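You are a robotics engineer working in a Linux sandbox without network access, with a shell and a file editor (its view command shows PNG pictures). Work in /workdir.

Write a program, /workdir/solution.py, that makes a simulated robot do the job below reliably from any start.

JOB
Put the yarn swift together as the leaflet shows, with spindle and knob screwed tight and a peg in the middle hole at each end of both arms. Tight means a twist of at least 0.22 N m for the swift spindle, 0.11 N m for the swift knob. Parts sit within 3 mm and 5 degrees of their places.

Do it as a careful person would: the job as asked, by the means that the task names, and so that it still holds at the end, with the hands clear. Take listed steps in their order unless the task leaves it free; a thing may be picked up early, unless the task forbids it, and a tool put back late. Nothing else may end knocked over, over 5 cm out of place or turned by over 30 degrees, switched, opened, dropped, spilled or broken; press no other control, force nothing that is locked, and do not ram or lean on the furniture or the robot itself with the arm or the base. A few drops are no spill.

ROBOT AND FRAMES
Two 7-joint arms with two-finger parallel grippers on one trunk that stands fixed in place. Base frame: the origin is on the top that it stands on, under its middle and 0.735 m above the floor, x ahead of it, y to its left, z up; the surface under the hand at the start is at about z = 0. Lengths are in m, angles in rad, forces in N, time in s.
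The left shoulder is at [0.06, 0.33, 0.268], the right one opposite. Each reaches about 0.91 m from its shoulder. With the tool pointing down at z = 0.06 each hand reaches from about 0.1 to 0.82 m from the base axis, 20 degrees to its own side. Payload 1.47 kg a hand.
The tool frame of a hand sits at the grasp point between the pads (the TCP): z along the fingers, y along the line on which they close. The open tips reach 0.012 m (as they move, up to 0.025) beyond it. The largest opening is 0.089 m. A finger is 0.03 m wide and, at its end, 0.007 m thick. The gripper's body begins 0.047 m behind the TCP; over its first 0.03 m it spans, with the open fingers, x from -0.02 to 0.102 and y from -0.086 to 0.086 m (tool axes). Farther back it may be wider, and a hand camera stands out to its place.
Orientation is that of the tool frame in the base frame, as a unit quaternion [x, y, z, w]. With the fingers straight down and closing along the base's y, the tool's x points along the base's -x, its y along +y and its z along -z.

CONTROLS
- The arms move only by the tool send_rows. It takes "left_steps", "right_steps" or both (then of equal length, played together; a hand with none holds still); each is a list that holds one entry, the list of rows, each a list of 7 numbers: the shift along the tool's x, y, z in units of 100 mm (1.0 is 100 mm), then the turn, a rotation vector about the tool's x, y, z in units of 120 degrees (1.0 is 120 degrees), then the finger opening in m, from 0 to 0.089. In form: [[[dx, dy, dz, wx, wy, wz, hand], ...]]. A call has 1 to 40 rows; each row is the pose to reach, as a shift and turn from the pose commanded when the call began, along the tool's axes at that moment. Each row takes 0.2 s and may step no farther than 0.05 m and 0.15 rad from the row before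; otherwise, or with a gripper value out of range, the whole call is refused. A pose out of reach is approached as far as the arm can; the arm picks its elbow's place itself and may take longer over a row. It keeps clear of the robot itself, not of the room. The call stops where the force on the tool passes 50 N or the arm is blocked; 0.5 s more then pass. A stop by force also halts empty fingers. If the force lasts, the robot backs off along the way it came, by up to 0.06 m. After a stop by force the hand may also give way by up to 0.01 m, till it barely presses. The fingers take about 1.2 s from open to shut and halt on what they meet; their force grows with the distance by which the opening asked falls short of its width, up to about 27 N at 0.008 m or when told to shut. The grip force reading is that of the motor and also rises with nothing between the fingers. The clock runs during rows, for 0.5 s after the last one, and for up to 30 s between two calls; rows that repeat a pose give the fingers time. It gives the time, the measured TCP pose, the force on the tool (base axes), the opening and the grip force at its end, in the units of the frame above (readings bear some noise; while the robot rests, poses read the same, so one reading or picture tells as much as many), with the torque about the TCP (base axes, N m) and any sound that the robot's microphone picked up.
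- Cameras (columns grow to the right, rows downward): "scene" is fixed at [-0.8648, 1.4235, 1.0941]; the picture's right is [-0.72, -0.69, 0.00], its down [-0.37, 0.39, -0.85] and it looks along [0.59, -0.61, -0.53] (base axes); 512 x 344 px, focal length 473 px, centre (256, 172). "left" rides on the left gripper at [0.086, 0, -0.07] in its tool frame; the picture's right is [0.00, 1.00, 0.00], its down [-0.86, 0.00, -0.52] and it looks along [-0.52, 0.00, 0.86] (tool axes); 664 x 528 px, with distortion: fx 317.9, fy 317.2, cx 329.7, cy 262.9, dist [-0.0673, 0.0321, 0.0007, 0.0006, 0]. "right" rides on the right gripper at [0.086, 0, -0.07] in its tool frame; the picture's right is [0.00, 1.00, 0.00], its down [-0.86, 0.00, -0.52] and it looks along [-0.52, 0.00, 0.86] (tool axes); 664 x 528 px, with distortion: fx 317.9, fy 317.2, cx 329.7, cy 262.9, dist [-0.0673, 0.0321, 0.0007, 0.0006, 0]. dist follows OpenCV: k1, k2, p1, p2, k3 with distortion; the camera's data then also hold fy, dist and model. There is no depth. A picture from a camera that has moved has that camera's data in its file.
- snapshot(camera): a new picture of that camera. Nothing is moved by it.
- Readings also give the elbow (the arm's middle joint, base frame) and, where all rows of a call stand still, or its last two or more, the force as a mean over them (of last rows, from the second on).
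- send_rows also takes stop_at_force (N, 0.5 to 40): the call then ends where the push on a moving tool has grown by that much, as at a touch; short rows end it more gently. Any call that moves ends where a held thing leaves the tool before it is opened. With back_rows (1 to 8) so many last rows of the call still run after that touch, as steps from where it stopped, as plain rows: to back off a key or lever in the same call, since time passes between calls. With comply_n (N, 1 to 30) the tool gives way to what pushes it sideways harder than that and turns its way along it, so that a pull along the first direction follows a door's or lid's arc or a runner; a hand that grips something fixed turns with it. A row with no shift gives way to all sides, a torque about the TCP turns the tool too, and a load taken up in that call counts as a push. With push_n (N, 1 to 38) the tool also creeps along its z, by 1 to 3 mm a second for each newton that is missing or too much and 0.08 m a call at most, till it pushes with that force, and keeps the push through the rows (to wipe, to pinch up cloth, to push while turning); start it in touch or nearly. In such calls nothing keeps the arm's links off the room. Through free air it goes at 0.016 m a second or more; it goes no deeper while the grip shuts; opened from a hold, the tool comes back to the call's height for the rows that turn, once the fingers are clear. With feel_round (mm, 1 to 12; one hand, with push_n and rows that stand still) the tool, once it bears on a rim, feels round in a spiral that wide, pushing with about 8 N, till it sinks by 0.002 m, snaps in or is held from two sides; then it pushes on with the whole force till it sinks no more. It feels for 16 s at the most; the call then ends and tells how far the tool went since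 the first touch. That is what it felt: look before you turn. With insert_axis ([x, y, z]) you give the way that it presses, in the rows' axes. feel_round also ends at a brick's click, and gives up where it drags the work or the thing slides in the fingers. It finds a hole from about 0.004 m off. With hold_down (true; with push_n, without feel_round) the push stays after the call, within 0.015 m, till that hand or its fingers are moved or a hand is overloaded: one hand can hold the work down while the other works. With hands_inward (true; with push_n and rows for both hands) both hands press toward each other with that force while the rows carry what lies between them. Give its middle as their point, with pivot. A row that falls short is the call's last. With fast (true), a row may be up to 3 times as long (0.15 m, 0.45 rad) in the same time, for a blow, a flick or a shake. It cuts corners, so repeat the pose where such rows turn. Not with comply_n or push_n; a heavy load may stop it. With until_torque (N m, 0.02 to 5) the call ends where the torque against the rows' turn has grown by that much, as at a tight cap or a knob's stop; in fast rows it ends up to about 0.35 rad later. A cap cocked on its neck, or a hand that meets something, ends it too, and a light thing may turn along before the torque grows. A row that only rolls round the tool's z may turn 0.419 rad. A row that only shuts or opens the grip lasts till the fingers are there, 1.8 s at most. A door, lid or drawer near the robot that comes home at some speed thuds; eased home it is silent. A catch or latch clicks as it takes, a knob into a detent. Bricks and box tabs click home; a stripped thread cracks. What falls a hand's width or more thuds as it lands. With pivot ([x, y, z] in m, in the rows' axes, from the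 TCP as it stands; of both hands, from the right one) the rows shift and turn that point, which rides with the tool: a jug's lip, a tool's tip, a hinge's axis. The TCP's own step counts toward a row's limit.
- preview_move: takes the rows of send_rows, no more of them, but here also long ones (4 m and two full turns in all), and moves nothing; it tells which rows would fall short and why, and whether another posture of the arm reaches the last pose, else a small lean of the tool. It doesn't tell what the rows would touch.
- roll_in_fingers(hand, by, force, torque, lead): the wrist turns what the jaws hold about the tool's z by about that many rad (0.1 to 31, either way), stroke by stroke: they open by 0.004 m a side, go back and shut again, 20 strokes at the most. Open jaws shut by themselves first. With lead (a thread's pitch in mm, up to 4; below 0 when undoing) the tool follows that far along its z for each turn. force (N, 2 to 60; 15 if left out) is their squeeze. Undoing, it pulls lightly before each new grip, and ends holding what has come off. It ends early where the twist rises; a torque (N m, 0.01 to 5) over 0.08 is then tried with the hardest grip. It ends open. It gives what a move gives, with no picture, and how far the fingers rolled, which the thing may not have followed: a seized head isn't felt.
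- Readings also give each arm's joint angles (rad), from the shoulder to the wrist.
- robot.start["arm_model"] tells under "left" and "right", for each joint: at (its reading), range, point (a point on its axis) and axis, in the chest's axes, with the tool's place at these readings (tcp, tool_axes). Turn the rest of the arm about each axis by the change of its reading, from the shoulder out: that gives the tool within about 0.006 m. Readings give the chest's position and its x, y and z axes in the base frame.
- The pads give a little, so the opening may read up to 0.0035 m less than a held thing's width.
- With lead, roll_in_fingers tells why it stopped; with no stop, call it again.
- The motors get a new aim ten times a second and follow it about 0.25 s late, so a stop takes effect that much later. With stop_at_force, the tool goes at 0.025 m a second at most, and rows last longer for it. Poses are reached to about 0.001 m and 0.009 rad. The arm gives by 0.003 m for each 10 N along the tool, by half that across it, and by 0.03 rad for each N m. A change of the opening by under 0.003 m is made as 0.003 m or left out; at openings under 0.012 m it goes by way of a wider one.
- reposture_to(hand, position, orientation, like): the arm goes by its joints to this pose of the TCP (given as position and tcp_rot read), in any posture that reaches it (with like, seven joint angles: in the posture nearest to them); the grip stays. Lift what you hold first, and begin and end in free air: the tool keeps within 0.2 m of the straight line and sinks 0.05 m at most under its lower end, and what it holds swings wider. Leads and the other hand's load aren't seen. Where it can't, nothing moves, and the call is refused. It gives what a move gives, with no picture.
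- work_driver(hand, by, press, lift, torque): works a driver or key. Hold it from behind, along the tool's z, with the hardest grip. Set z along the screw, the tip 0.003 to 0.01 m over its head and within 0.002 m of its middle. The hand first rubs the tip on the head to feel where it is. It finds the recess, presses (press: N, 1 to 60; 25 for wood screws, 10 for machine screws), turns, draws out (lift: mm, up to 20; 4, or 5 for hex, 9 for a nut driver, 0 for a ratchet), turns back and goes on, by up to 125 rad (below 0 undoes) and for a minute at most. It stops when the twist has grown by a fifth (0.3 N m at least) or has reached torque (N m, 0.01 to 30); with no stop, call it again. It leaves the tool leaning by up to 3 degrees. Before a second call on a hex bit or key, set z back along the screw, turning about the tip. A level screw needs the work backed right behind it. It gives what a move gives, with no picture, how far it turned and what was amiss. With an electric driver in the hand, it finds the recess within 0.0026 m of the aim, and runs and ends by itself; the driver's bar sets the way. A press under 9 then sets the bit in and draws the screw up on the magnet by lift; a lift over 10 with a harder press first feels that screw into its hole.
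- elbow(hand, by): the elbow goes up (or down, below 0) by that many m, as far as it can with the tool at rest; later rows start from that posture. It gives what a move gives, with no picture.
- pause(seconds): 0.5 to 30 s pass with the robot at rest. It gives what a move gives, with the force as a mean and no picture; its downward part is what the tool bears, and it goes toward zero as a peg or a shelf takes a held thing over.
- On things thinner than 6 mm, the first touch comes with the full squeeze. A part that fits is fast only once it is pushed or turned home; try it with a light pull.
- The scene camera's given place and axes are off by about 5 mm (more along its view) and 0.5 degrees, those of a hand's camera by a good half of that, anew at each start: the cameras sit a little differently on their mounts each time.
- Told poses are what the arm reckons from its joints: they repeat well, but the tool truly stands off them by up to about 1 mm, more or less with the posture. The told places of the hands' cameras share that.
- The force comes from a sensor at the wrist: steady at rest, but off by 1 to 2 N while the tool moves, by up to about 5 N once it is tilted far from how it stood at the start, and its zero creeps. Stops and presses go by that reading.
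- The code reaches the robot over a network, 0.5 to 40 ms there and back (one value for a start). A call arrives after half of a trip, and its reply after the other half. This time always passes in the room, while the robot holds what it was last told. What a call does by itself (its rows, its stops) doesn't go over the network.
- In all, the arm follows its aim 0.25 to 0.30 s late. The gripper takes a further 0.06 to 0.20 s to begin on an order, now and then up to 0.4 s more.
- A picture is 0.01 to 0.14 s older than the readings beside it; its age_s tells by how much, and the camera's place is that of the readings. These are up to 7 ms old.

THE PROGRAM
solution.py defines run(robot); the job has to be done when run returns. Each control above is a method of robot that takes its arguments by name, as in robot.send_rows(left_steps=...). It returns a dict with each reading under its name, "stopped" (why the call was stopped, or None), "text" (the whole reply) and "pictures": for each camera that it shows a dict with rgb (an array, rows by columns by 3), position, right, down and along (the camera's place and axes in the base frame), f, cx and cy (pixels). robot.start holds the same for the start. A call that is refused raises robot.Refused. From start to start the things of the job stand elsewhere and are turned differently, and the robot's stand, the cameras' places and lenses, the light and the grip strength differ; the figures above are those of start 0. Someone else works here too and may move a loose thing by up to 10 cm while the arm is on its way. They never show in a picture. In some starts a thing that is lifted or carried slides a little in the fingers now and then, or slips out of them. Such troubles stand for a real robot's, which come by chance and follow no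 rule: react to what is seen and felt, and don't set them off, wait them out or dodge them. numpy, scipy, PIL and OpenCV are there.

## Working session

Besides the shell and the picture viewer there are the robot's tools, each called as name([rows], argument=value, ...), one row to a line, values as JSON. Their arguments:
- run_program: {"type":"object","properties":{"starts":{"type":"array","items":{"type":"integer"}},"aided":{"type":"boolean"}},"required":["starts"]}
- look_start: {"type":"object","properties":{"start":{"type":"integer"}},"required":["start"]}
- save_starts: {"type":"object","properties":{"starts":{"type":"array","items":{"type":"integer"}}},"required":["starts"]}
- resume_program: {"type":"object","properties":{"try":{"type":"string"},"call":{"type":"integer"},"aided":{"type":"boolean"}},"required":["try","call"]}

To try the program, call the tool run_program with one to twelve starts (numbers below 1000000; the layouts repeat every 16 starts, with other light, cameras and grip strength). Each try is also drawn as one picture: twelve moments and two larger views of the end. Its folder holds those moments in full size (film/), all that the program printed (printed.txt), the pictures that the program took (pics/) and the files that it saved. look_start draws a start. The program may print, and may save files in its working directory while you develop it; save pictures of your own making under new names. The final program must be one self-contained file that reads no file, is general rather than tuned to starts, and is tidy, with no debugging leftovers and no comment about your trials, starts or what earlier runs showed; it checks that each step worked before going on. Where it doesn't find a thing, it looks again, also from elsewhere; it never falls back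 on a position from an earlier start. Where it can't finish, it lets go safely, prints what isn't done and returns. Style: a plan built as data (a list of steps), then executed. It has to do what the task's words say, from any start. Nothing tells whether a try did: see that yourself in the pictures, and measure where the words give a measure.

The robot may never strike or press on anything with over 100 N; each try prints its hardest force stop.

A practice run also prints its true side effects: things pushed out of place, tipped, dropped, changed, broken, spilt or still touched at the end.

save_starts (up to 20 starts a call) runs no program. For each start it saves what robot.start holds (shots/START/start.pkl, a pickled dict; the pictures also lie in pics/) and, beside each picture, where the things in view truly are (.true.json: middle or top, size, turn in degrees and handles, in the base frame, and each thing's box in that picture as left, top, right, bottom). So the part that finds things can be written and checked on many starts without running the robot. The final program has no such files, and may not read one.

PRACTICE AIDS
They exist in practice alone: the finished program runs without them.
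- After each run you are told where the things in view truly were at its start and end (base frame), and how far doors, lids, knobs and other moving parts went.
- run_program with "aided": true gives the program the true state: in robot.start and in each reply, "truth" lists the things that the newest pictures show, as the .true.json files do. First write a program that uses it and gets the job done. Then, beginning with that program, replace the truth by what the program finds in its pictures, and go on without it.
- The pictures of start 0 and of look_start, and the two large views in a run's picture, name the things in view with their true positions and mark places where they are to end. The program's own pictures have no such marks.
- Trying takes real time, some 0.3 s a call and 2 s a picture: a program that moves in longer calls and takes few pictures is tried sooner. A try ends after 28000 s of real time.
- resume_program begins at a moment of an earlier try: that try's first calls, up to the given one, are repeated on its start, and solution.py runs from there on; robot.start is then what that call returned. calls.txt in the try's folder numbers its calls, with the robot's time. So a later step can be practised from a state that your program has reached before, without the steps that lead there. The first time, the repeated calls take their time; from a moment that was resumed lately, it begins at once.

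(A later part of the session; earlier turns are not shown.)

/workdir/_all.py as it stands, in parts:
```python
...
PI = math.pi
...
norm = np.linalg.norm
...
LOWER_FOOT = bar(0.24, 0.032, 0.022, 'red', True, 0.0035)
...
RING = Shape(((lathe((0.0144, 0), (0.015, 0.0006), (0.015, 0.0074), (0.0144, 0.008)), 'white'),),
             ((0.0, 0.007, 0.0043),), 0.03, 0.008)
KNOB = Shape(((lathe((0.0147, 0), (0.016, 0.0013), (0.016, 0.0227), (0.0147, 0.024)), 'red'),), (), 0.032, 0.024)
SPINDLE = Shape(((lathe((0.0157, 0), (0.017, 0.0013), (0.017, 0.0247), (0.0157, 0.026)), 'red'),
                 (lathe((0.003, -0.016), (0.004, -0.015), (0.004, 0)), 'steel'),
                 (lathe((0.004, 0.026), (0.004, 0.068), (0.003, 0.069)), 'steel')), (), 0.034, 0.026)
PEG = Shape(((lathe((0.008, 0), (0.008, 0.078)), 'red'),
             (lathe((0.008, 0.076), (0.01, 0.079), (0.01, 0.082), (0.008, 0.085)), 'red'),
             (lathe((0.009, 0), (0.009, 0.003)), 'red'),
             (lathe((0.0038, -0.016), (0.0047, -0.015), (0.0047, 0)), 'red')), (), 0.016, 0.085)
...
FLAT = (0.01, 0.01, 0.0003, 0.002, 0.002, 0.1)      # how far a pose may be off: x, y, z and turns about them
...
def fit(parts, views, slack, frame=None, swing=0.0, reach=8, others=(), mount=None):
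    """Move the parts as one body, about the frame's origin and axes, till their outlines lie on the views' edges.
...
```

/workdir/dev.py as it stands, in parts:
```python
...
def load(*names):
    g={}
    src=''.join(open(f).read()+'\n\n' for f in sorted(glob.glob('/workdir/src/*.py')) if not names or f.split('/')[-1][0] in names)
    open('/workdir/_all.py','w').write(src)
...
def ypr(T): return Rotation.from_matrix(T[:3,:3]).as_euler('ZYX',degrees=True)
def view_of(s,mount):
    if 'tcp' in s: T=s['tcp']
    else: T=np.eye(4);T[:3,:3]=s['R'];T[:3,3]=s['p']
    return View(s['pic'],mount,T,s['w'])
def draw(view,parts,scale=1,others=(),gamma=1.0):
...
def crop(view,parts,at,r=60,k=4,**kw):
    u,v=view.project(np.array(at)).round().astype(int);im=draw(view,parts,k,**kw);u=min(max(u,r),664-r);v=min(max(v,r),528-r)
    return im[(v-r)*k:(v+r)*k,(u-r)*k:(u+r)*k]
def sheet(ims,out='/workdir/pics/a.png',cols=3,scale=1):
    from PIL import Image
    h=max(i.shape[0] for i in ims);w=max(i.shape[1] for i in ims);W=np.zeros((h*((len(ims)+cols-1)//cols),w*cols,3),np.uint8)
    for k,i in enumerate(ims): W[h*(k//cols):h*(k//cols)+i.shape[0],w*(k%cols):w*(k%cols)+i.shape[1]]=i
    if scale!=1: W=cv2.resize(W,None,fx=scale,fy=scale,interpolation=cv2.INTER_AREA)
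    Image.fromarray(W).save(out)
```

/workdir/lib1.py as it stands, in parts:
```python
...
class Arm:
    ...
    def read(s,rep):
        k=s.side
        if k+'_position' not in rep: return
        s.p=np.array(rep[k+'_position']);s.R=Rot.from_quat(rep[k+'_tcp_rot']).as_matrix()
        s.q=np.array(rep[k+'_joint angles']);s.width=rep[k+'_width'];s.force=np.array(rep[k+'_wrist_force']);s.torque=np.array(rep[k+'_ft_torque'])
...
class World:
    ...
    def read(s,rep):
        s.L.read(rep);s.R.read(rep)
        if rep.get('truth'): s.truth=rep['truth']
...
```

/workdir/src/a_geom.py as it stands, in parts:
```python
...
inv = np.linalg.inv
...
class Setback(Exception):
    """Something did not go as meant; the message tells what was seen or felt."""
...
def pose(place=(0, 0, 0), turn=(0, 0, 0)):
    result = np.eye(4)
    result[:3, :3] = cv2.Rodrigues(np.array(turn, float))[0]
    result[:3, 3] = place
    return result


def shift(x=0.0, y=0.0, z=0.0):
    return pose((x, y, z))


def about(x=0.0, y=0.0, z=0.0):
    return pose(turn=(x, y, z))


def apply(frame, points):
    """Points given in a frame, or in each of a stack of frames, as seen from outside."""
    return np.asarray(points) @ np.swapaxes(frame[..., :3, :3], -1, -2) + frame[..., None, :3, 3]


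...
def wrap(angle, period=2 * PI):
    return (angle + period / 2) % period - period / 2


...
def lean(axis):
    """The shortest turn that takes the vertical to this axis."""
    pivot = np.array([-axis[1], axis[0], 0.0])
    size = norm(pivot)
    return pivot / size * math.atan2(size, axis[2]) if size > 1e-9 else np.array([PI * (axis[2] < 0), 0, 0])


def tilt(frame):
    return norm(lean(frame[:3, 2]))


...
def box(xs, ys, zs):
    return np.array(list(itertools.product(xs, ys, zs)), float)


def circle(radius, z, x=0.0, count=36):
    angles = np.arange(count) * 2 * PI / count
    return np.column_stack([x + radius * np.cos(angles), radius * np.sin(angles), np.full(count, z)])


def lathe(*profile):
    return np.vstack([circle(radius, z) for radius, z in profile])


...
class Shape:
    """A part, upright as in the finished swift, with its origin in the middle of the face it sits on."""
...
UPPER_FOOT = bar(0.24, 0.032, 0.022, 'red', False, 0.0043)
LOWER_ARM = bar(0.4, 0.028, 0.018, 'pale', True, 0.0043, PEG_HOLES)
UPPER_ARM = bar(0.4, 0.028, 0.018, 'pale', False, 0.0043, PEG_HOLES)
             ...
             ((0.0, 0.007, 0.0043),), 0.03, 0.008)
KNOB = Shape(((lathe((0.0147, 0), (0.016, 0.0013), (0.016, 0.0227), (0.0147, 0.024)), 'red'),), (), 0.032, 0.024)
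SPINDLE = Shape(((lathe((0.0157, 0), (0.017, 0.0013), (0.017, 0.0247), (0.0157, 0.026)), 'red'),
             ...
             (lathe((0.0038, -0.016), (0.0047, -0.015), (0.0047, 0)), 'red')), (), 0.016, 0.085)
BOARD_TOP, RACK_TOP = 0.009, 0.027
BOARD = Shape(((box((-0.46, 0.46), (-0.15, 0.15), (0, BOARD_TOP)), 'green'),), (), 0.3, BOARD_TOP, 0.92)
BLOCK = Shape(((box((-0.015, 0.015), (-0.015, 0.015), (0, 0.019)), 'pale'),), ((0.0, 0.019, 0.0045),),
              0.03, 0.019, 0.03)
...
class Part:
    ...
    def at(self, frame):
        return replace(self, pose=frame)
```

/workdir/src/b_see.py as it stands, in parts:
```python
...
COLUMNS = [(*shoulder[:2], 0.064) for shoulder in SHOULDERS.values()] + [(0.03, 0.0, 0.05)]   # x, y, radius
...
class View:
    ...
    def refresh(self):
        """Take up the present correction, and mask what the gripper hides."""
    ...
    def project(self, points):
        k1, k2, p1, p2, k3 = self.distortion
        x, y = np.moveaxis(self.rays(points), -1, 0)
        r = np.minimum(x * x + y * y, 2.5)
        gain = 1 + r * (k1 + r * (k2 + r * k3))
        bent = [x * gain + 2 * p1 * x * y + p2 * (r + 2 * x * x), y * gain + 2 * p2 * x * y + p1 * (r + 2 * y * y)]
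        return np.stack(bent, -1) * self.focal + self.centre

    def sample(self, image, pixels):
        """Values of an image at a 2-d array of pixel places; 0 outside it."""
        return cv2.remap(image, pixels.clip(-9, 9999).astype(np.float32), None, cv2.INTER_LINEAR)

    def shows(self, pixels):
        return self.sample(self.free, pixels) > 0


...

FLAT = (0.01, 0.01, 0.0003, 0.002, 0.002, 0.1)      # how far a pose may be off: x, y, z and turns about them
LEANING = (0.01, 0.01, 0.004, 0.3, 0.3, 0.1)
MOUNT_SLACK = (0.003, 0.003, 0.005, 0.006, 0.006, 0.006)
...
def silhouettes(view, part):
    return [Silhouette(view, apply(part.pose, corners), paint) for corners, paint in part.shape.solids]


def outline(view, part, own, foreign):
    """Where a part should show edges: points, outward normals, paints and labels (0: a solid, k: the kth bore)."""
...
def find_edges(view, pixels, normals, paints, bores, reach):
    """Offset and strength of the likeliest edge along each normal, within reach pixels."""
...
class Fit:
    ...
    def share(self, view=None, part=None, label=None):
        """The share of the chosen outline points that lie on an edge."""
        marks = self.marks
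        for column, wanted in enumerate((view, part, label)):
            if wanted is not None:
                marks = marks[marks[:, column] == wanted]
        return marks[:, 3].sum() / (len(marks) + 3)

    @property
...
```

View /workdir/pics/a.png

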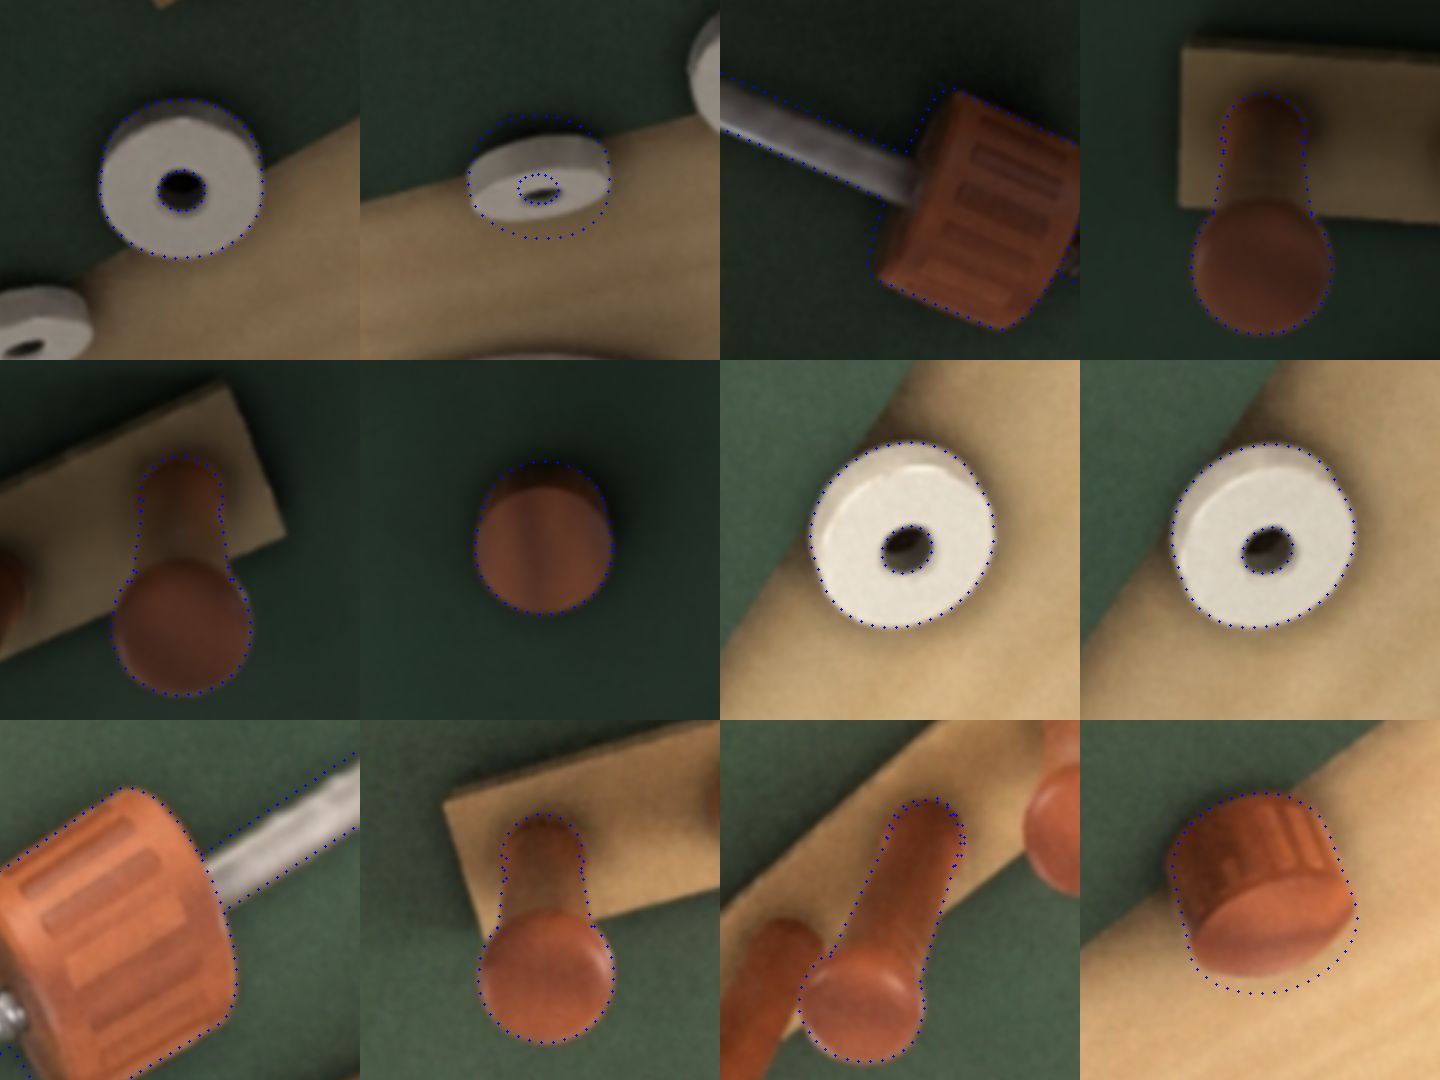

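```bash
cd /workdir && cat > t10.py <<'EOF'
from dev import *
from scipy.optimize import least_squares
D={'spindle':[],'knob':[],'peg':[],'ring':[]}
for run in ['010_start0','010_start3','010_start9','010_start12','009_start15']:
    S=pickle.load(open(f'runs/{run}/shots.pkl','rb'))
    for s in S:
        for x in s['truth'] or []:
            if 'lower' in x['name']: c=x['centre']
    for side in ('left','right'):
        m=np.zeros(6);V=[view_of(s,m) for s in S if s['side']==side and s['tag']=='cal']
        fit([Part('lf',LOWER_FOOT,pose([c[0],c[1],0.009],(0,0,-PI/2)))],V,FLAT,reach=14,mount=m)
        for s in S:
            if s['side']!=side or s['tag'] in('cal','survey'): continue
            v=view_of(s,m);T=[x for x in s['truth'] if x['name']==s['tag']]
            if not T: continue
            x=min(T,key=lambda x:norm(np.array(x['centre'])[:2]-s['p'][:2]));p=np.array(x['centre']);n=x['name'].split()[-1]
            if n=='spindle':
                sl=(0.0003,0.01,0.01,0.2,0.02,0.001)
                f=max([fit([Part(n,SPINDLE,shift(*p)@about(z=a)@about(y=PI/2)@shift(z=-0.0265))],[v],sl,reach=8) for a in np.arange(24)*PI/12],key=lambda f:f.share());D[n].append((v,f.pose,sl))
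            elif n in D and x['tilt']==0:
                sh={'knob':KNOB,'peg':PEG,'ring':RING}[n];D[n].append((v,fit([Part(n,sh,shift(*p)@shift(z=-{'knob':0.012,'peg':0.035,'ring':0.004}[n]))],[v],FLAT).pose,FLAT))
def cost(shape,data):
    out=[];sh=[]
    for v,T,sl in data:
        f=fit([Part('',shape,T)],[v],sl,reach=4);p=f.parts[0];P,N,C,L=outline(v,p,silhouettes(v,p),[])
        off,st=find_edges(v,v.project(P),N,C,L>0,3);out.append(np.mean(np.where(st>3,np.minimum(off**2,2),2)));sh.append(f.share())
    return np.mean(out),np.mean(sh)
M={'spindle':(lambda r,z0,z1,c,rs,rt,top,bot:Shape(((lathe((r-c,z0),(r,z0+c),(r,z1-c),(r-c,z1)),'red'),(lathe((rt-0.001,bot),(rt,bot+0.001),(rt,z0)),'steel'),(lathe((rs,z1),(rs,top-0.001),(rs-0.001,top)),'steel'))),[17,0,26,1.3,4,4,69,-16]),
'knob':(lambda r,h,c:Shape(((lathe((r-c,0),(r,c),(r,h-c),(r-c,h)),'red'),)),[16,24,1.3]),
'ring':(lambda r,h,c,b,bz:Shape(((lathe((r-c,0),(r,c),(r,h-c),(r-c,h)),'white'),),((0,bz,b),)),[15,8,0.6,4.3,7]),
'peg':(lambda r0,r1,rh,za,zb,rt,top,rc,hc:Shape(((lathe((r0,0),(r1,0.078)),'red'),(lathe((r1,za-0.003),(rh,za),(rh,zb),(rt,top)),'red'),(lathe((rc,0),(rc,hc)),'red'))),[8,8,10,79,82,8,85,9,3])}
for n,(mk,x) in M.items():
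    x=np.array(x,float);best=cost(mk(*x/1000),D[n]);print(n,len(D[n]),best)
    for st in (0.8,0.4,0.4,0.2):
        for i in range(len(x)):
            for d in (st,-st):
                y=x.copy();y[i]+=d;c=cost(mk(*y/1000),D[n])
                if c[0]<best[0]-0.003: best,x=c,y;break
    print('   ',x,best)
EOF
time python3 t10.py
```

```text
spindle 5 (np.float64(0.9817280921329534), np.float64(0.5644323144131207))
    [ 17.    0.8  25.2   1.3   3.2   3.   69.8 -16. ] (np.float64(0.4348630195419453), np.float64(0.8475005796597397))
knob 4 (np.float64(0.3992639253898643), np.float64(0.8234126984126984))
    [16.  23.8  2.1] (np.float64(0.2915642701910424), np.float64(0.834736740224545))
ring 6 (np.float64(0.09622595550926462), np.float64(0.9335839057720956))
    [15.   8.   0.6  4.3  7. ] (np.float64(0.09622595550926462), np.float64(0.9335839057720956))
peg 10 (np.float64(0.5420214054453882), np.float64(0.7031763880399523))
    [ 9.2  7.2 10.  79.  81.8  8.2 85.8  9.   3.8] (np.float64(0.4435193319211961), np.float64(0.7380688087098536))
real	0m14.787s
user	0m14.659s
sys	0m0.276s
```

```bash
cd /workdir && python3 - <<'EOF'
import re
s=open('src/a_geom.py').read()
a=s.index("KNOB = Shape");b=s.index("BOARD_TOP, RACK_TOP")
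s=s[:a]+'''KNOB = Shape(((lathe((0.014, 0), (0.016, 0.002), (0.016, 0.022), (0.014, 0.024)), 'red'),), (), 0.032, 0.024)
SPINDLE = Shape(((lathe((0.0157, 0), (0.017, 0.0013), (0.017, 0.0231), (0.0157, 0.0244)), 'red'),
                 (lathe((0.0022, -0.0165), (0.0032, -0.0155), (0.0032, 0)), 'steel'),
                 (lathe((0.0034, 0.0244), (0.0034, 0.068), (0.0024, 0.069)), 'steel')), (), 0.034, 0.0244)
PEG = Shape(((lathe((0.0088, 0), (0.0073, 0.078)), 'red'),
             (lathe((0.0073, 0.076), (0.01, 0.079), (0.01, 0.082), (0.0082, 0.0855)), 'red'),
             (lathe((0.0038, -0.016), (0.0047, -0.015), (0.0047, 0)), 'red')), (), 0.016, 0.085)
'''+s[b:]
open('src/a_geom.py','w').write(s)
s=open('src/b_see.py').read()
s=s.replace("return marks[:, 3].sum() / (len(marks) + 3)\n","return marks[:, 3].sum() / max(len(marks), 12)\n\n    @property\n    def quality(self):\n        \"\"\"Like share, with weight on the middle hole of the first part, if it has one.\"\"\"\n        return 0.6 * self.share() + 0.4 * self.share(part=0, label=1) if self.parts[0].shape.bores else self.share()\n")
s=s.replace('''FLAT = (0.01, 0.01, 0.0003, 0.002, 0.002, 0.1)      # how far a pose may be off: x, y, z and turns about them
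LEANING = (0.01, 0.01, 0.004, 0.3, 0.3, 0.1)''','''FLAT = (0.01, 0.01, 0.0003, 0.002, 0.002, 0.2)      # how far a pose may be off: x, y, z and turns about them
LEANING = (0.01, 0.01, 0.004, 0.3, 0.3, 0.2)''')
open('src/b_see.py','w').write(s)
EOF
cat > src/c_find.py <<'EOF'
# ---------------------------------------------------------------- finding things

CELL = 0.002    # of the maps


def disc(diameter):
    cells = int(diameter / CELL) | 1
    return cv2.getStructuringElement(cv2.MORPH_ELLIPSE, (cells, cells))


def spread(views, points):
    """What the views show at a grid of points, as maps of how red, green, white and hole-like it is there."""
    total, weights = np.zeros((4, *points.shape[:2]), np.float32), np.full(points.shape[:2], 1e-3, np.float32)
    for view in views:
        clear = view.free.copy()
        for x, y, radius in COLUMNS:
            view.paint(clear, lathe((radius, 0), (radius - 0.015, 0.08)) + (x, y, 0), 0)
        pixels, depth = view.project(points), view.depth(points)
        weight = (view.sample(clear, pixels) * (depth > 0.03) / (depth ** 2 + 0.01)).astype(np.float32)
        if weight.any():
            red, green, blue = np.log(np.moveaxis(view.sample(view.image, pixels), -1, 0) + 3)
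            total += weight * np.stack([((red - green - 0.22) / 0.15).clip(0, 1) * (blue - green > -0.85),
                                        ((green - red - 0.02) / 0.08).clip(0, 1) * (green > blue),
                                        cv2.morphologyEx(blue, cv2.MORPH_TOPHAT, disc(0.042)).clip(0, 0.5) * 2,
                                        cv2.morphologyEx(green, cv2.MORPH_BLACKHAT, disc(0.016)).clip(0, 0.7) / 0.7])
            weights += weight
    maps = dict(zip(('red', 'green', 'white', 'bore'), total / weights))
    return dict(maps, steel=maps['white'])


def grid(low, high):
    """Points at height 0; rows go along y and columns along x."""
    x, y = np.meshgrid(np.arange(low[0], high[0], CELL), np.arange(low[1], high[1], CELL))
    return np.stack([x, y, np.zeros_like(x)], -1)


def fill(image, corners, origin, value):
    """Draw the plan of a convex solid into a map whose first cell lies at origin."""
    cells = ((corners[:, :2] - origin) / CELL * 16).round().astype(np.int32)
    cv2.fillConvexPoly(image, cv2.convexHull(cells), value, shift=4)


def templates(shape, frame):
    """Kernels, by kind of map, that answer to the shape lying so, with its middle over the origin."""
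    half = math.ceil(np.abs(apply(frame, shape.corners)[:, :2]).max() / CELL) + 6
    masks, whole = {}, np.zeros((2 * half + 1,) * 2, np.uint8)
    for corners, paint in shape.solids:
        for mask in (masks.setdefault(paint, np.zeros_like(whole)), whole):
            fill(mask, apply(frame, corners), -half * CELL, 1)
    margins = {paint: cv2.dilate(mask, disc(0.018)) * (1 - whole) for paint, mask in masks.items()}
    if shape.bores and frame[2, 2] > 0.9:
        masks['bore'] = np.zeros_like(whole)
        for x, z, radius in shape.bores:
            fill(masks['bore'], apply(frame, circle(radius - 0.0015, z, x)), -half * CELL, 1)
        margins['bore'] = whole * (1 - cv2.dilate(masks['bore'], disc(0.008)))
    return {paint: (mask / mask.sum() - 0.8 * margins[paint] / margins[paint].sum()).astype(np.float32)
            for paint, mask in masks.items() if paint != 'pale'}


def squared(part):
    """The nearest pose in which the part stands or lies squarely on the table, the board or the rack."""
    up = part.pose[2, :3]
    if part.shape.length or abs(up[2]) > 0.7:
        rest = np.sign(up) * (np.abs(up) == np.abs(up).max())
    else:
        rest = up * (1, 1, 0)
    frame = pose(part.middle, -lean(part.pose[:3, :3] @ rest)) @ shift(*-part.middle) @ part.pose
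    if part.shape is PEG and rest[2] > 0.5:
        return shift(z=RACK_TOP - frame[2, 3]) @ frame
    lowest = apply(frame, part.shape.corners)[:, 2].min()
    return shift(z=BOARD_TOP * (lowest > BOARD_TOP / 2) - lowest) @ frame


def measure(part, views, others=(), reach=8):
    """The best fit of a loose part near its pose; it is taken to lean only where that fits clearly better."""
    def attempt(frame, slack, span):
        guess = part.at(frame)
        return fit([guess], views, slack, shift(*guess.middle), reach=span, others=others)

    free = attempt(part.pose, LEANING, reach)
    if part.shape in (RING, KNOB) and 0.2 < free.quality < 0.8:
        middle = free.parts[0].middle
        leanings = [pose(middle, (0.5 * math.cos(way), 0.5 * math.sin(way), 0)) @ shift(z=-part.shape.height / 2)
                    for way in np.arange(6) * PI / 3]
        free = max([free] + [attempt(frame, LEANING, 6) for frame in leanings], key=lambda f: f.quality)
    square = attempt(squared(free.parts[0]), FLAT, 6)
    return square if square.quality > free.quality - (0.02 if part.shape.length else 0.08) else free


class Scene:
    """What is known of the table: the board and the things on and around it."""

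    def __init__(self, parts):
        self.parts = {part.name: part for part in parts}
        self.board = None

    def known(self, *without):
        return [part for part in self.parts.values()
                if part.pose is not None and part.name not in [other.name for other in without]]

    def ground(self, points):
        local = apply(inv(self.board.pose), points)
        return BOARD_TOP * ((np.abs(local[..., 0]) < BOARD.length / 2) & (np.abs(local[..., 1]) < BOARD.width / 2))

    def leaflet(self, points):
        """The height to keep above for the leaflet, which leans back from the board's far edge."""
        local = apply(inv(self.board.pose), points)
        beyond = local[..., 1] - BOARD.width / 2 - 0.012
        return (beyond * 1.4).clip(0, 0.275) * (np.abs(local[..., 0]) < 0.36)

    def find_board(self, views):
        """The board's x runs along it to the right, and its y away from the robot."""
        points = grid((-0.2, -0.9), (0.8, 0.9)) + (0, 0, BOARD_TOP)
        green = cv2.morphologyEx((spread(views, points)['green'] > 0.5).astype(np.uint8), cv2.MORPH_OPEN, disc(0.02))
        _, patches, sizes, _ = cv2.connectedComponentsWithStats(cv2.dilate(green, disc(0.07)))
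        cells = points[(patches == sizes[1:, cv2.CC_STAT_AREA].argmax() + 1) & (green > 0)] if green.any() else []
        if len(cells) * CELL ** 2 < 0.3 * BOARD.length * BOARD.width:
            raise Setback('the green board is not in the pictures')
        middle, size, angle = cv2.minAreaRect(cells[:, :2].astype(np.float32))
        yaw = wrap(math.radians(angle) + PI / 2 * (size[0] < size[1]) + PI / 2, PI) - PI / 2
        guess = Part('board', BOARD, pose((*middle, 0), (0, 0, yaw)))
        self.board = fit([guess], views, FLAT, reach=14, others=self.known()).parts[0]

    def candidates(self, part, rest, views, around, radius):
        """Poses, best first, at which the maps look like the part resting so."""
        area = apply(self.board.pose, box((-0.68, 0.68), (-0.45, 0.3), (0,)))[:, :2]
        low, high = area.min(0), area.max(0)
        if around is not None:
            margin = radius + part.shape.length / 2 + 0.05
            low, high = np.maximum(low, around[:2] - margin), np.minimum(high, around[:2] + margin)
        if (high - low).min() < 0.05:
            return []
        points, frame = grid(low, high), rest @ shift(z=-part.shape.height / 2)
        frame = shift(z=-apply(frame, part.shape.corners)[:, 2].min()) @ frame
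        floor, upright = self.ground(points), rest[2, 2] > 0.9
        level = apply(frame, [(0, 0, part.shape.height * (0.9 if upright else 0.5))])[0, 2]
        maps = spread(views, points + (floor + level)[..., None] * (0, 0, 1))
        taken = (self.leaflet(points) > 0.02).astype(np.uint8)
        for other in self.known(part):
            for corners, _ in other.shape.solids:
                fill(taken, apply(other.pose, corners), low, 1)
        extent = norm(apply(frame, part.shape.corners)[:, :2], axis=1).max()
        if part.shape.length:
            yaws = np.arange(0, PI, 0.006 / extent)
        else:
            yaws = [0.0] if abs(rest[2, 2]) > 0.9 else np.arange(0, 2 * PI, 0.008 / extent)
        best, which = np.full(floor.shape, -9.0, np.float32), np.zeros(floor.shape)
        maps = {paint: each * (1 - taken) for paint, each in maps.items()}
        for yaw in yaws:
            score = sum(cv2.filter2D(maps[paint], -1, kernel, borderType=cv2.BORDER_CONSTANT)
                        for paint, kernel in templates(part.shape, about(z=yaw) @ frame).items())
            which[score > best] = yaw
            best = np.maximum(best, score)
        peaks = (best == cv2.dilate(best, disc(0.03))) & (best > 0.2) & (best > 0.45 * best.max()) & (taken == 0)
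        order = np.argsort(-best[peaks])[:6]
        return [pose(point + (0, 0, z), (0, 0, yaw)) @ frame
                for point, z, yaw in zip(points[peaks][order], floor[peaks][order], which[peaks][order])]

    def search(self, part, views, rests, around=None, radius=0.2):
        """The best fit of the part in the views, resting in one of those ways; None if it is not there."""
        others, fits = self.known(part), []
        for rest in rests:
            for frame in self.candidates(part, rest, views, around, radius):
                guess = part.at(frame)
                near = sorted((view for view in views if view.shows(view.project(guess.middle)[None, None]).all()),
                              key=lambda view: norm(view.camera[:3, 3] - guess.middle))[:3]
                if near:
                    fits.append(measure(guess.at(squared(guess)), near, others, 6))
            fits = [each for each in fits if each.quality > 0.55
                    and all(norm(each.parts[0].middle - other.middle) > 0.012 for other in others)]
            if any(each.quality > 0.75 for each in fits):
                break
        return max(fits, key=lambda each: each.quality, default=None)


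UPRIGHT, LYING = np.eye(4), about(y=PI / 2)
EOF
cat > t11.py <<'EOF'
from dev import *
import _all
def truth_err(part,truth):
    key={'lower foot':'lower swift foot','upper foot':'upper swift foot'}.get(part.name,[w for w in part.name.split() if w not in('lower','upper')][0])
    T=[x for x in truth if key in x['name'] and ('arm' not in part.name or (x['tilt']>90)==('upper' in part.name))]
    if not T: return ''
    c=part.shape.corners;mid=apply(part.pose,[(c.min(0)+c.max(0))/2])[0]
    x=min(T,key=lambda x:norm(x['centre']-mid));return '%s tilt %.0f/%d'%(np.round((mid-x['centre'])*1000,1),np.degrees(tilt(part.pose)),x['tilt'])
if __name__=='__main__':
  for run in sys.argv[1:]:
    S=pickle.load(open(f'runs/{run}/shots.pkl','rb'));truth=[x for s in S for x in s['truth'] or []]
    M={k:np.zeros(6) for k in('left','right')};V=[view_of(s,M[s['side']]) for s in S if s['tag']=='survey']
    names=[('lower foot',LOWER_FOOT,UPRIGHT),('upper foot',UPPER_FOOT,UPRIGHT),('lower arm',LOWER_ARM,UPRIGHT),('upper arm',UPPER_ARM,UPRIGHT)]+[(f'peg {i}',PEG,UPRIGHT) for i in range(4)]+[('spindle',SPINDLE,LYING),('knob',KNOB,UPRIGHT),('ring 1',RING,UPRIGHT),('ring 2',RING,UPRIGHT),('block',BLOCK,UPRIGHT)]
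    sc=Scene([Part(n,s) for n,s,_ in names]);t0=time.time();sc.find_board(V);print(run,'board',sc.board.pose[:3,3],ypr(sc.board.pose),'%.1fs'%(time.time()-t0))
    lf=sc.parts['lower foot'];t0=time.time();F=[sc.search(lf,[v],[UPRIGHT],sc.board.middle,0.1) for v in V];print('  single',[(round(float(f.quality),2),f.pose[:2,3]) for f in F if f],'%.1fs'%(time.time()-t0))
    f=max((f for f in F if f),key=lambda f:f.quality)
    for side in M: fit(f.parts,[view_of(s,M[side]) for s in S if s['side']==side and s['tag']=='cal'],FLAT,reach=14,mount=M[side])
    for v in V: v.refresh()
    for n,s,rest in names:
        t0=time.time();p=sc.parts[n];f=sc.search(p,V,[rest])
        if f: p.pose=f.pose;print('  %-11s q %.2f'%(n,f.quality),truth_err(p,truth) or p.pose[:3,3],'%.1fs'%(time.time()-t0))
        else: print('  %-11s NONE'%n)
    sc.find_board(V);print('  board',sc.board.pose[:3,3],ypr(sc.board.pose))
  sheet([draw(v,sc.known()+[sc.board]) for v in V[1:7]],scale=0.8)
EOF
python3 t11.py 010_start0 010_start9 009_start15 010_start12 010_start3
```

```text
010_start0 board [0.2889 0.1995 0.0001] [-90.0585   0.102    0.0206] 1.4s
  single [(1.0, array([0.2881, 0.2024])), (0.98, array([0.2909, 0.2011])), (0.81, array([ 0.4086, -0.031 ])), (0.74, array([ 0.4051, -0.0381])), (0.58, array([0.4052, 0.1022]))] 5.5s
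  lower foot  q 0.69 [ 60.1 641.3  -9. ] tilt 0/0 2.8s
  upper foot  q 0.98 [ 1.5  0.5 -2.8] tilt 2/1 2.6s
  lower arm   q 0.87 [ 1.2 -0.2 -1.4] tilt 0/0 2.6s
  upper arm   q 0.73 [-0.3  1.7  0.9] tilt 5/180 2.6s
  peg 0       q 0.79 [ 0.1  1.5 -0.3] tilt 0/0 0.6s
  peg 1       q 0.78 [ 0.4  2.2 -0.2] tilt 0/0 0.6s
  peg 2       q 0.71 [-0.3  1.6  0. ] tilt 2/0 0.6s
  peg 3       q 0.73 [ 0.4  1.9 -0.2] tilt 0/0 0.6s
  spindle     q 0.88 [-0.  -0.9 -0. ] tilt 90/90 2.0s
  knob        q 0.73 [-0.3  1.7 -0. ] tilt 0/0 0.9s
  ring 1      q 0.91 [ 1.4  1.5 -1.9] tilt 3/0 1.0s
  ring 2      q 0.84 [ 0.8  0.4 -0.1] tilt 0/0 1.1s
  block       q 0.80 [0.2032 0.4528 0.0071] 0.7s
  board [ 0.29    0.1992 -0.0004] [-90.1208  -0.0786   0.2031]
010_start9 board [ 0.3432  0.1016 -0.0004] [-90.2886  -0.1494   0.0236] 0.8s
  single [(0.56, array([0.2537, 0.3499])), (0.96, array([0.345 , 0.1029])), (0.99, array([0.3456, 0.0984])), (1.0, array([0.3438, 0.0952])), (0.81, array([0.3414, 0.0986])), (0.99, array([0.3407, 0.0993])), (1.0, array([0.3415, 0.1002]))] 5.3s
  lower foot  q 0.57 [-36.9 424.3   0. ] tilt 0/0 2.5s
  upper foot  q 0.56 [  37.6 -412.8    1.1] tilt 0/1 2.6s
  lower arm   q 0.99 [0.3 0.2 0.7] tilt 0/0 2.7s
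  upper arm   q 1.00 [1.1 0.8 0.3] tilt 0/180 2.7s
  peg 0       q 0.91 [ 1.1  0.3 -0.3] tilt 0/0 0.6s
  peg 1       q 0.84 [ 1.   0.7 -0.3] tilt 0/0 0.6s
  peg 2       q 0.82 [ 1.   0.5 -0.3] tilt 0/0 0.6s
  peg 3       q 0.90 [ 1.   0.5 -0.3] tilt 0/0 0.6s
  spindle     q 0.92 [ 0.6 -0.   0.1] tilt 90/90 2.0s
  knob        q 0.99 [ 1.   0.1 -0. ] tilt 0/0 0.6s
  ring 1      q 0.95 [-0.7 -0.9  0.1] tilt 0/0 1.2s
  ring 2      q 0.58 [-0.9 -4.4 -8. ] tilt 28/39 1.4s
  block       q 0.80 [0.2503 0.349  0.009 ] 0.8s
  board [ 0.3408  0.1    -0.0001] [-89.9111  -0.0027  -0.1079]
009_start15 board [ 0.3386 -0.0515  0.0002] [-90.3684   0.0247  -0.0971] 0.8s
  single [(0.7, array([0.4551, 0.1935])), (0.99, array([ 0.3375, -0.0553])), (0.99, array([ 0.3397, -0.0515])), (1.0, array([ 0.343, -0.05 ])), (0.88, array([ 0.3331, -0.0511])), (0.95, array([ 0.3376, -0.0546])), (1.0, array([ 0.3411, -0.0544]))] 5.5s
  lower foot  q 0.69 [-1.6  1.   4.9] tilt 2/0 2.6s
  upper foot  q 0.99 [-0.7 -0.8  4.4] tilt 0/0 2.5s
  lower arm   q 0.94 [-0.9 -0.4  3. ] tilt 1/0 2.4s
  upper arm   NONE
  peg 0       q 0.71 [-2.1  3.1 -0.2] tilt 0/0 0.5s
  peg 1       q 0.65 [-1.5  3.5 -0.2] tilt 0/0 0.5s
  peg 2       NONE
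  peg 3       NONE
  spindle     q 0.66 [-2.4 -0.6  3.4] tilt 85/90 1.8s
  knob        q 0.65 [-4.9  3.5 -0.7] tilt 22/0 0.8s
  ring 1      q 0.92 [-0.2 -0.8  4.9] tilt 1/0 1.2s
  ring 2      q 0.92 [-1.6 -0.6  3.9] tilt 3/0 1.3s
  block       NONE
  board [ 0.3378 -0.0517  0.0007] [-90.2692   0.3612  -0.2106]
010_start12 board [ 0.3409 -0.1523 -0.0002] [-89.8972   0.1872  -0.0321] 0.8s
  single [(0.66, array([0.4446, 0.0867])), (0.97, array([ 0.3348, -0.1561])), (0.99, array([ 0.2098, -0.0422])), (0.75, array([ 0.2121, -0.0366])), (0.94, array([ 0.4542, -0.3972])), (0.99, array([ 0.3403, -0.1531])), (0.98, array([ 0.3424, -0.1517]))] 5.1s
  lower foot  q 0.79 [ 0.2  0.1 -4.7] tilt 2/0 2.4s
  upper foot  q 0.86 [-1.6  0.1 -8.2] tilt 0/1 2.5s
  lower arm   q 0.98 [-1.5 -2.6 -3.1] tilt 0/0 2.4s
  upper arm   q 0.99 [ 1.1 -1.  -4. ] tilt 1/180 2.5s
  peg 0       q 0.91 [ 1.1 -1.  -4.5] tilt 0/0 0.6s
  peg 1       q 0.84 [ 1.3 -0.5 -3.7] tilt 0/0 0.6s
  peg 2       q 0.82 [ 0.9 -0.7 -4.7] tilt 0/0 0.5s
  peg 3       q 0.85 [ 0.9 -0.5 -4.5] tilt 0/0 0.5s
  spindle     q 0.91 [-1.  -1.5 -2.7] tilt 89/90 1.9s
  knob        q 0.88 [ 1.8 -0.4 -6.5] tilt 20/27 0.5s
  ring 1      q 0.92 [ 0.6 -1.6 -0. ] tilt 0/0 0.7s
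  ring 2      q 0.87 [ 0.1  0.1 -2.3] tilt 13/18 1.0s
  block       q 0.65 [0.2513 0.0975 0.007 ] 0.6s
  board [ 0.3402 -0.1498 -0.0005] [-89.8358  -0.028   -0.0693]
010_start3 board [ 0.3374 -0.0497  0.0003] [-89.8649  -0.2669  -0.0501] 0.7s
  single [(0.6, array([0.4534, 0.1931])), (0.79, array([ 0.3365, -0.0551])), (0.87, array([ 0.3367, -0.0492])), (0.99, array([ 0.338 , -0.0471])), (0.88, array([ 0.3361, -0.0428])), (0.92, array([ 0.3364, -0.0499])), (0.99, array([ 0.3385, -0.052 ]))] 5.0s
  lower foot  NONE
  upper foot  q 0.97 [-0.3 -1.   0.5] tilt 3/1 2.4s
  lower arm   q 0.96 [-0.3 -0.9 -0.2] tilt 0/0 2.3s
  upper arm   q 1.00 [ 0.5 -0.   0.2] tilt 0/180 2.3s
  peg 0       q 0.76 [ 0.3  0.1 -0.3] tilt 0/0 0.6s
  peg 1       q 0.76 [ 0.4  0.2 -0.3] tilt 0/0 0.6s
  peg 2       q 0.74 [ 0.5 -0.2 -0.3] tilt 0/0 0.6s
  peg 3       q 0.75 [ 0.4  0.  -0.3] tilt 0/0 0.6s
  spindle     q 0.85 [ 0.1  0.5 -0. ] tilt 90/90 1.9s
  knob        q 0.89 [ 1.3 -0.7 -0.1] tilt 0/0 0.7s
  ring 1      q 0.99 [-0.3 -0.6 -0.3] tilt 30/31 0.7s
  ring 2      q 0.94 [-0.4 -1.2  0.1] tilt 0/0 0.7s
  block       q 0.81 [0.2493 0.2004 0.0083] 0.7s
  board [ 0.3404 -0.0509 -0.0004] [-89.9396   0.0344  -0.0517]
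```

View /workdir/pics/a.png

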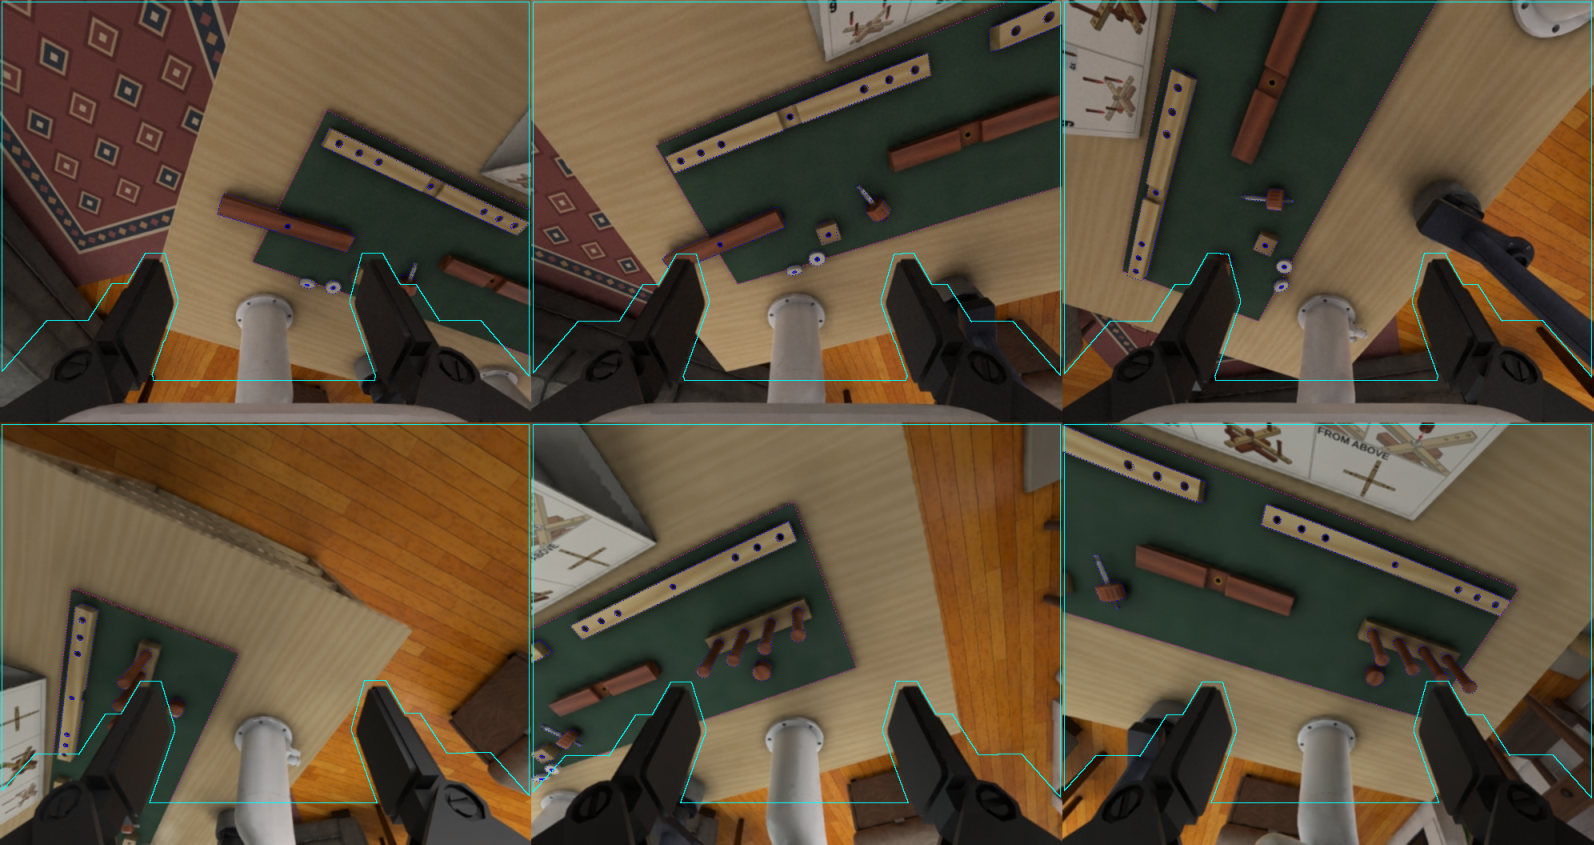

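```bash
cd /workdir && cat > t12.py <<'EOF'
from dev import *
ims=[]
for run in ['010_start3','010_start9']:
    S=pickle.load(open(f'runs/{run}/shots.pkl','rb'));truth=[x for s in S for x in s['truth'] or []]
    c=[x for x in truth if 'lower' in x['name']][0]['centre']
    M={k:np.zeros(6) for k in('left','right')};V=[view_of(s,M[s['side']]) for s in S if s['tag']=='survey']
    lf=Part('lf',LOWER_FOOT,pose([c[0],c[1],0.009],(0,0,-PI/2)))
    for side in M: fit([lf],[view_of(s,M[side]) for s in S if s['side']==side and s['tag']=='cal'],FLAT,reach=14,mount=M[side])
    for v in V: v.refresh()
    sc=Scene([]);sc.find_board(V)
    for T in sc.candidates(lf,UPRIGHT,V,None,0):
        g=lf.at(T);near=sorted((view for view in V if view.shows(view.project(g.middle)[None,None]).all()),key=lambda view: norm(view.camera[:3, 3] - g.middle))[:3]
        f=measure(g.at(squared(g)),near,[],6);print(T[:3,3],ypr(T),squared(g)[:3,3],f.pose[:3,3],ypr(f.pose),[(round(f.share(view=i),2),round(f.share(view=i,label=1),2)) for i in range(len(near))])
        if norm(T[:2,3]-c[:2])<0.05: ims+=[crop(v,f.parts,c,80,3) for v in near]
sheet(ims)
EOF
python3 t12.py
```

```text
[0.2977 0.3866 0.009 ] [96.5484  0.      0.    ] [0.2977 0.3866 0.009 ] [0.2968 0.386  0.0078] [95.1163  1.6995  4.8923] [(np.float64(0.82), np.float64(0.25)), (np.float64(0.7), np.float64(0.0))]
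[ 0.3397 -0.0374  0.009 ] [90.8691  0.      0.    ] [ 0.3397 -0.0374  0.009 ] [ 0.3405 -0.0395  0.0091] [90.0896  0.0148 -0.0155] [(np.float64(0.82), np.float64(0.12)), (np.float64(0.75), np.float64(0.38)), (np.float64(0.61), np.float64(0.19))]
[ 0.3417 -0.3154  0.009 ] [25.5569  0.      0.    ] [ 0.3417 -0.3154  0.009 ] [ 0.3447 -0.3111  0.0094] [26.1129 -1.8825 -5.6626] [(np.float64(0.14), np.float64(0.69)), (np.float64(0.08), np.float64(0.44))]
[ 0.2797 -0.3514  0.009 ] [28.3966  0.      0.    ] [ 0.2797 -0.3514  0.009 ] [ 0.2743 -0.3477  0.009 ] [21.5675 -0.0002  0.0002] [(np.float64(0.08), np.float64(0.62)), (np.float64(0.16), np.float64(0.31))]
[0.3277 0.2786 0.009 ] [107.907   0.      0.   ] [0.3277 0.2786 0.009 ] [0.322 0.276 0.009] [104.8512  -0.0003   0.0002] [(np.float64(0.14), np.float64(0.38)), (np.float64(0.16), np.float64(0.31))]
[0.3197 0.3806 0.009 ] [79.5104  0.      0.    ] [0.3197 0.3806 0.009 ] [0.3132 0.3859 0.009 ] [86.5587  0.0017  0.0005] [(np.float64(0.19), np.float64(0.38)), (np.float64(0.16), np.float64(0.31))]
[0.3038 0.5253 0.009 ] [116.426   0.      0.   ] [0.3038 0.5253 0.009 ] [0.3031 0.5243 0.009 ] [117.4082   0.0422   0.0113] [(np.float64(0.82), np.float64(0.25)), (np.float64(0.92), np.float64(0.19)), (np.float64(0.81), np.float64(0.0))]
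[0.1038 0.7633 0.    ] [0. 0. 0.] [0.1038 0.7633 0.    ] [ 0.1049  0.7611 -0.    ] [ 1.809  -0.0005 -0.0001] [(np.float64(0.1), np.float64(0.69)), (np.float64(0.14), np.float64(0.44))]
[0.4558 0.7693 0.    ] [2.8397 0.     0.    ] [0.4558 0.7693 0.    ] [ 0.452   0.7648 -0.0004] [ 3.3783  0.2791 -4.6185] [(np.float64(0.16), np.float64(0.5))]
[0.3398 0.0993 0.009 ] [90.8691  0.      0.    ] [0.3398 0.0993 0.009 ] [0.3407 0.1002 0.0092] [90.0917 -0.0041 -0.0266] [(np.float64(0.99), np.float64(1.0)), (np.float64(0.97), np.float64(1.0)), (np.float64(1.0), np.float64(1.0))]
[0.1258 0.7353 0.    ] [0. 0. 0.] [0.1258 0.7353 0.    ] [ 0.1164  0.746  -0.0001] [ 0.2039 -0.005  -0.0057] [(np.float64(0.42), np.float64(0.56)), (np.float64(0.26), np.float64(0.0))]
[0.2498 0.3493 0.009 ] [70.9915  0.      0.    ] [0.2498 0.3493 0.009 ] [0.2456 0.3474 0.0107] [71.9102  0.5037  4.0154] [(np.float64(0.18), np.float64(1.0)), (np.float64(0.09), np.float64(0.25)), (np.float64(0.12), np.float64(0.19))]
```

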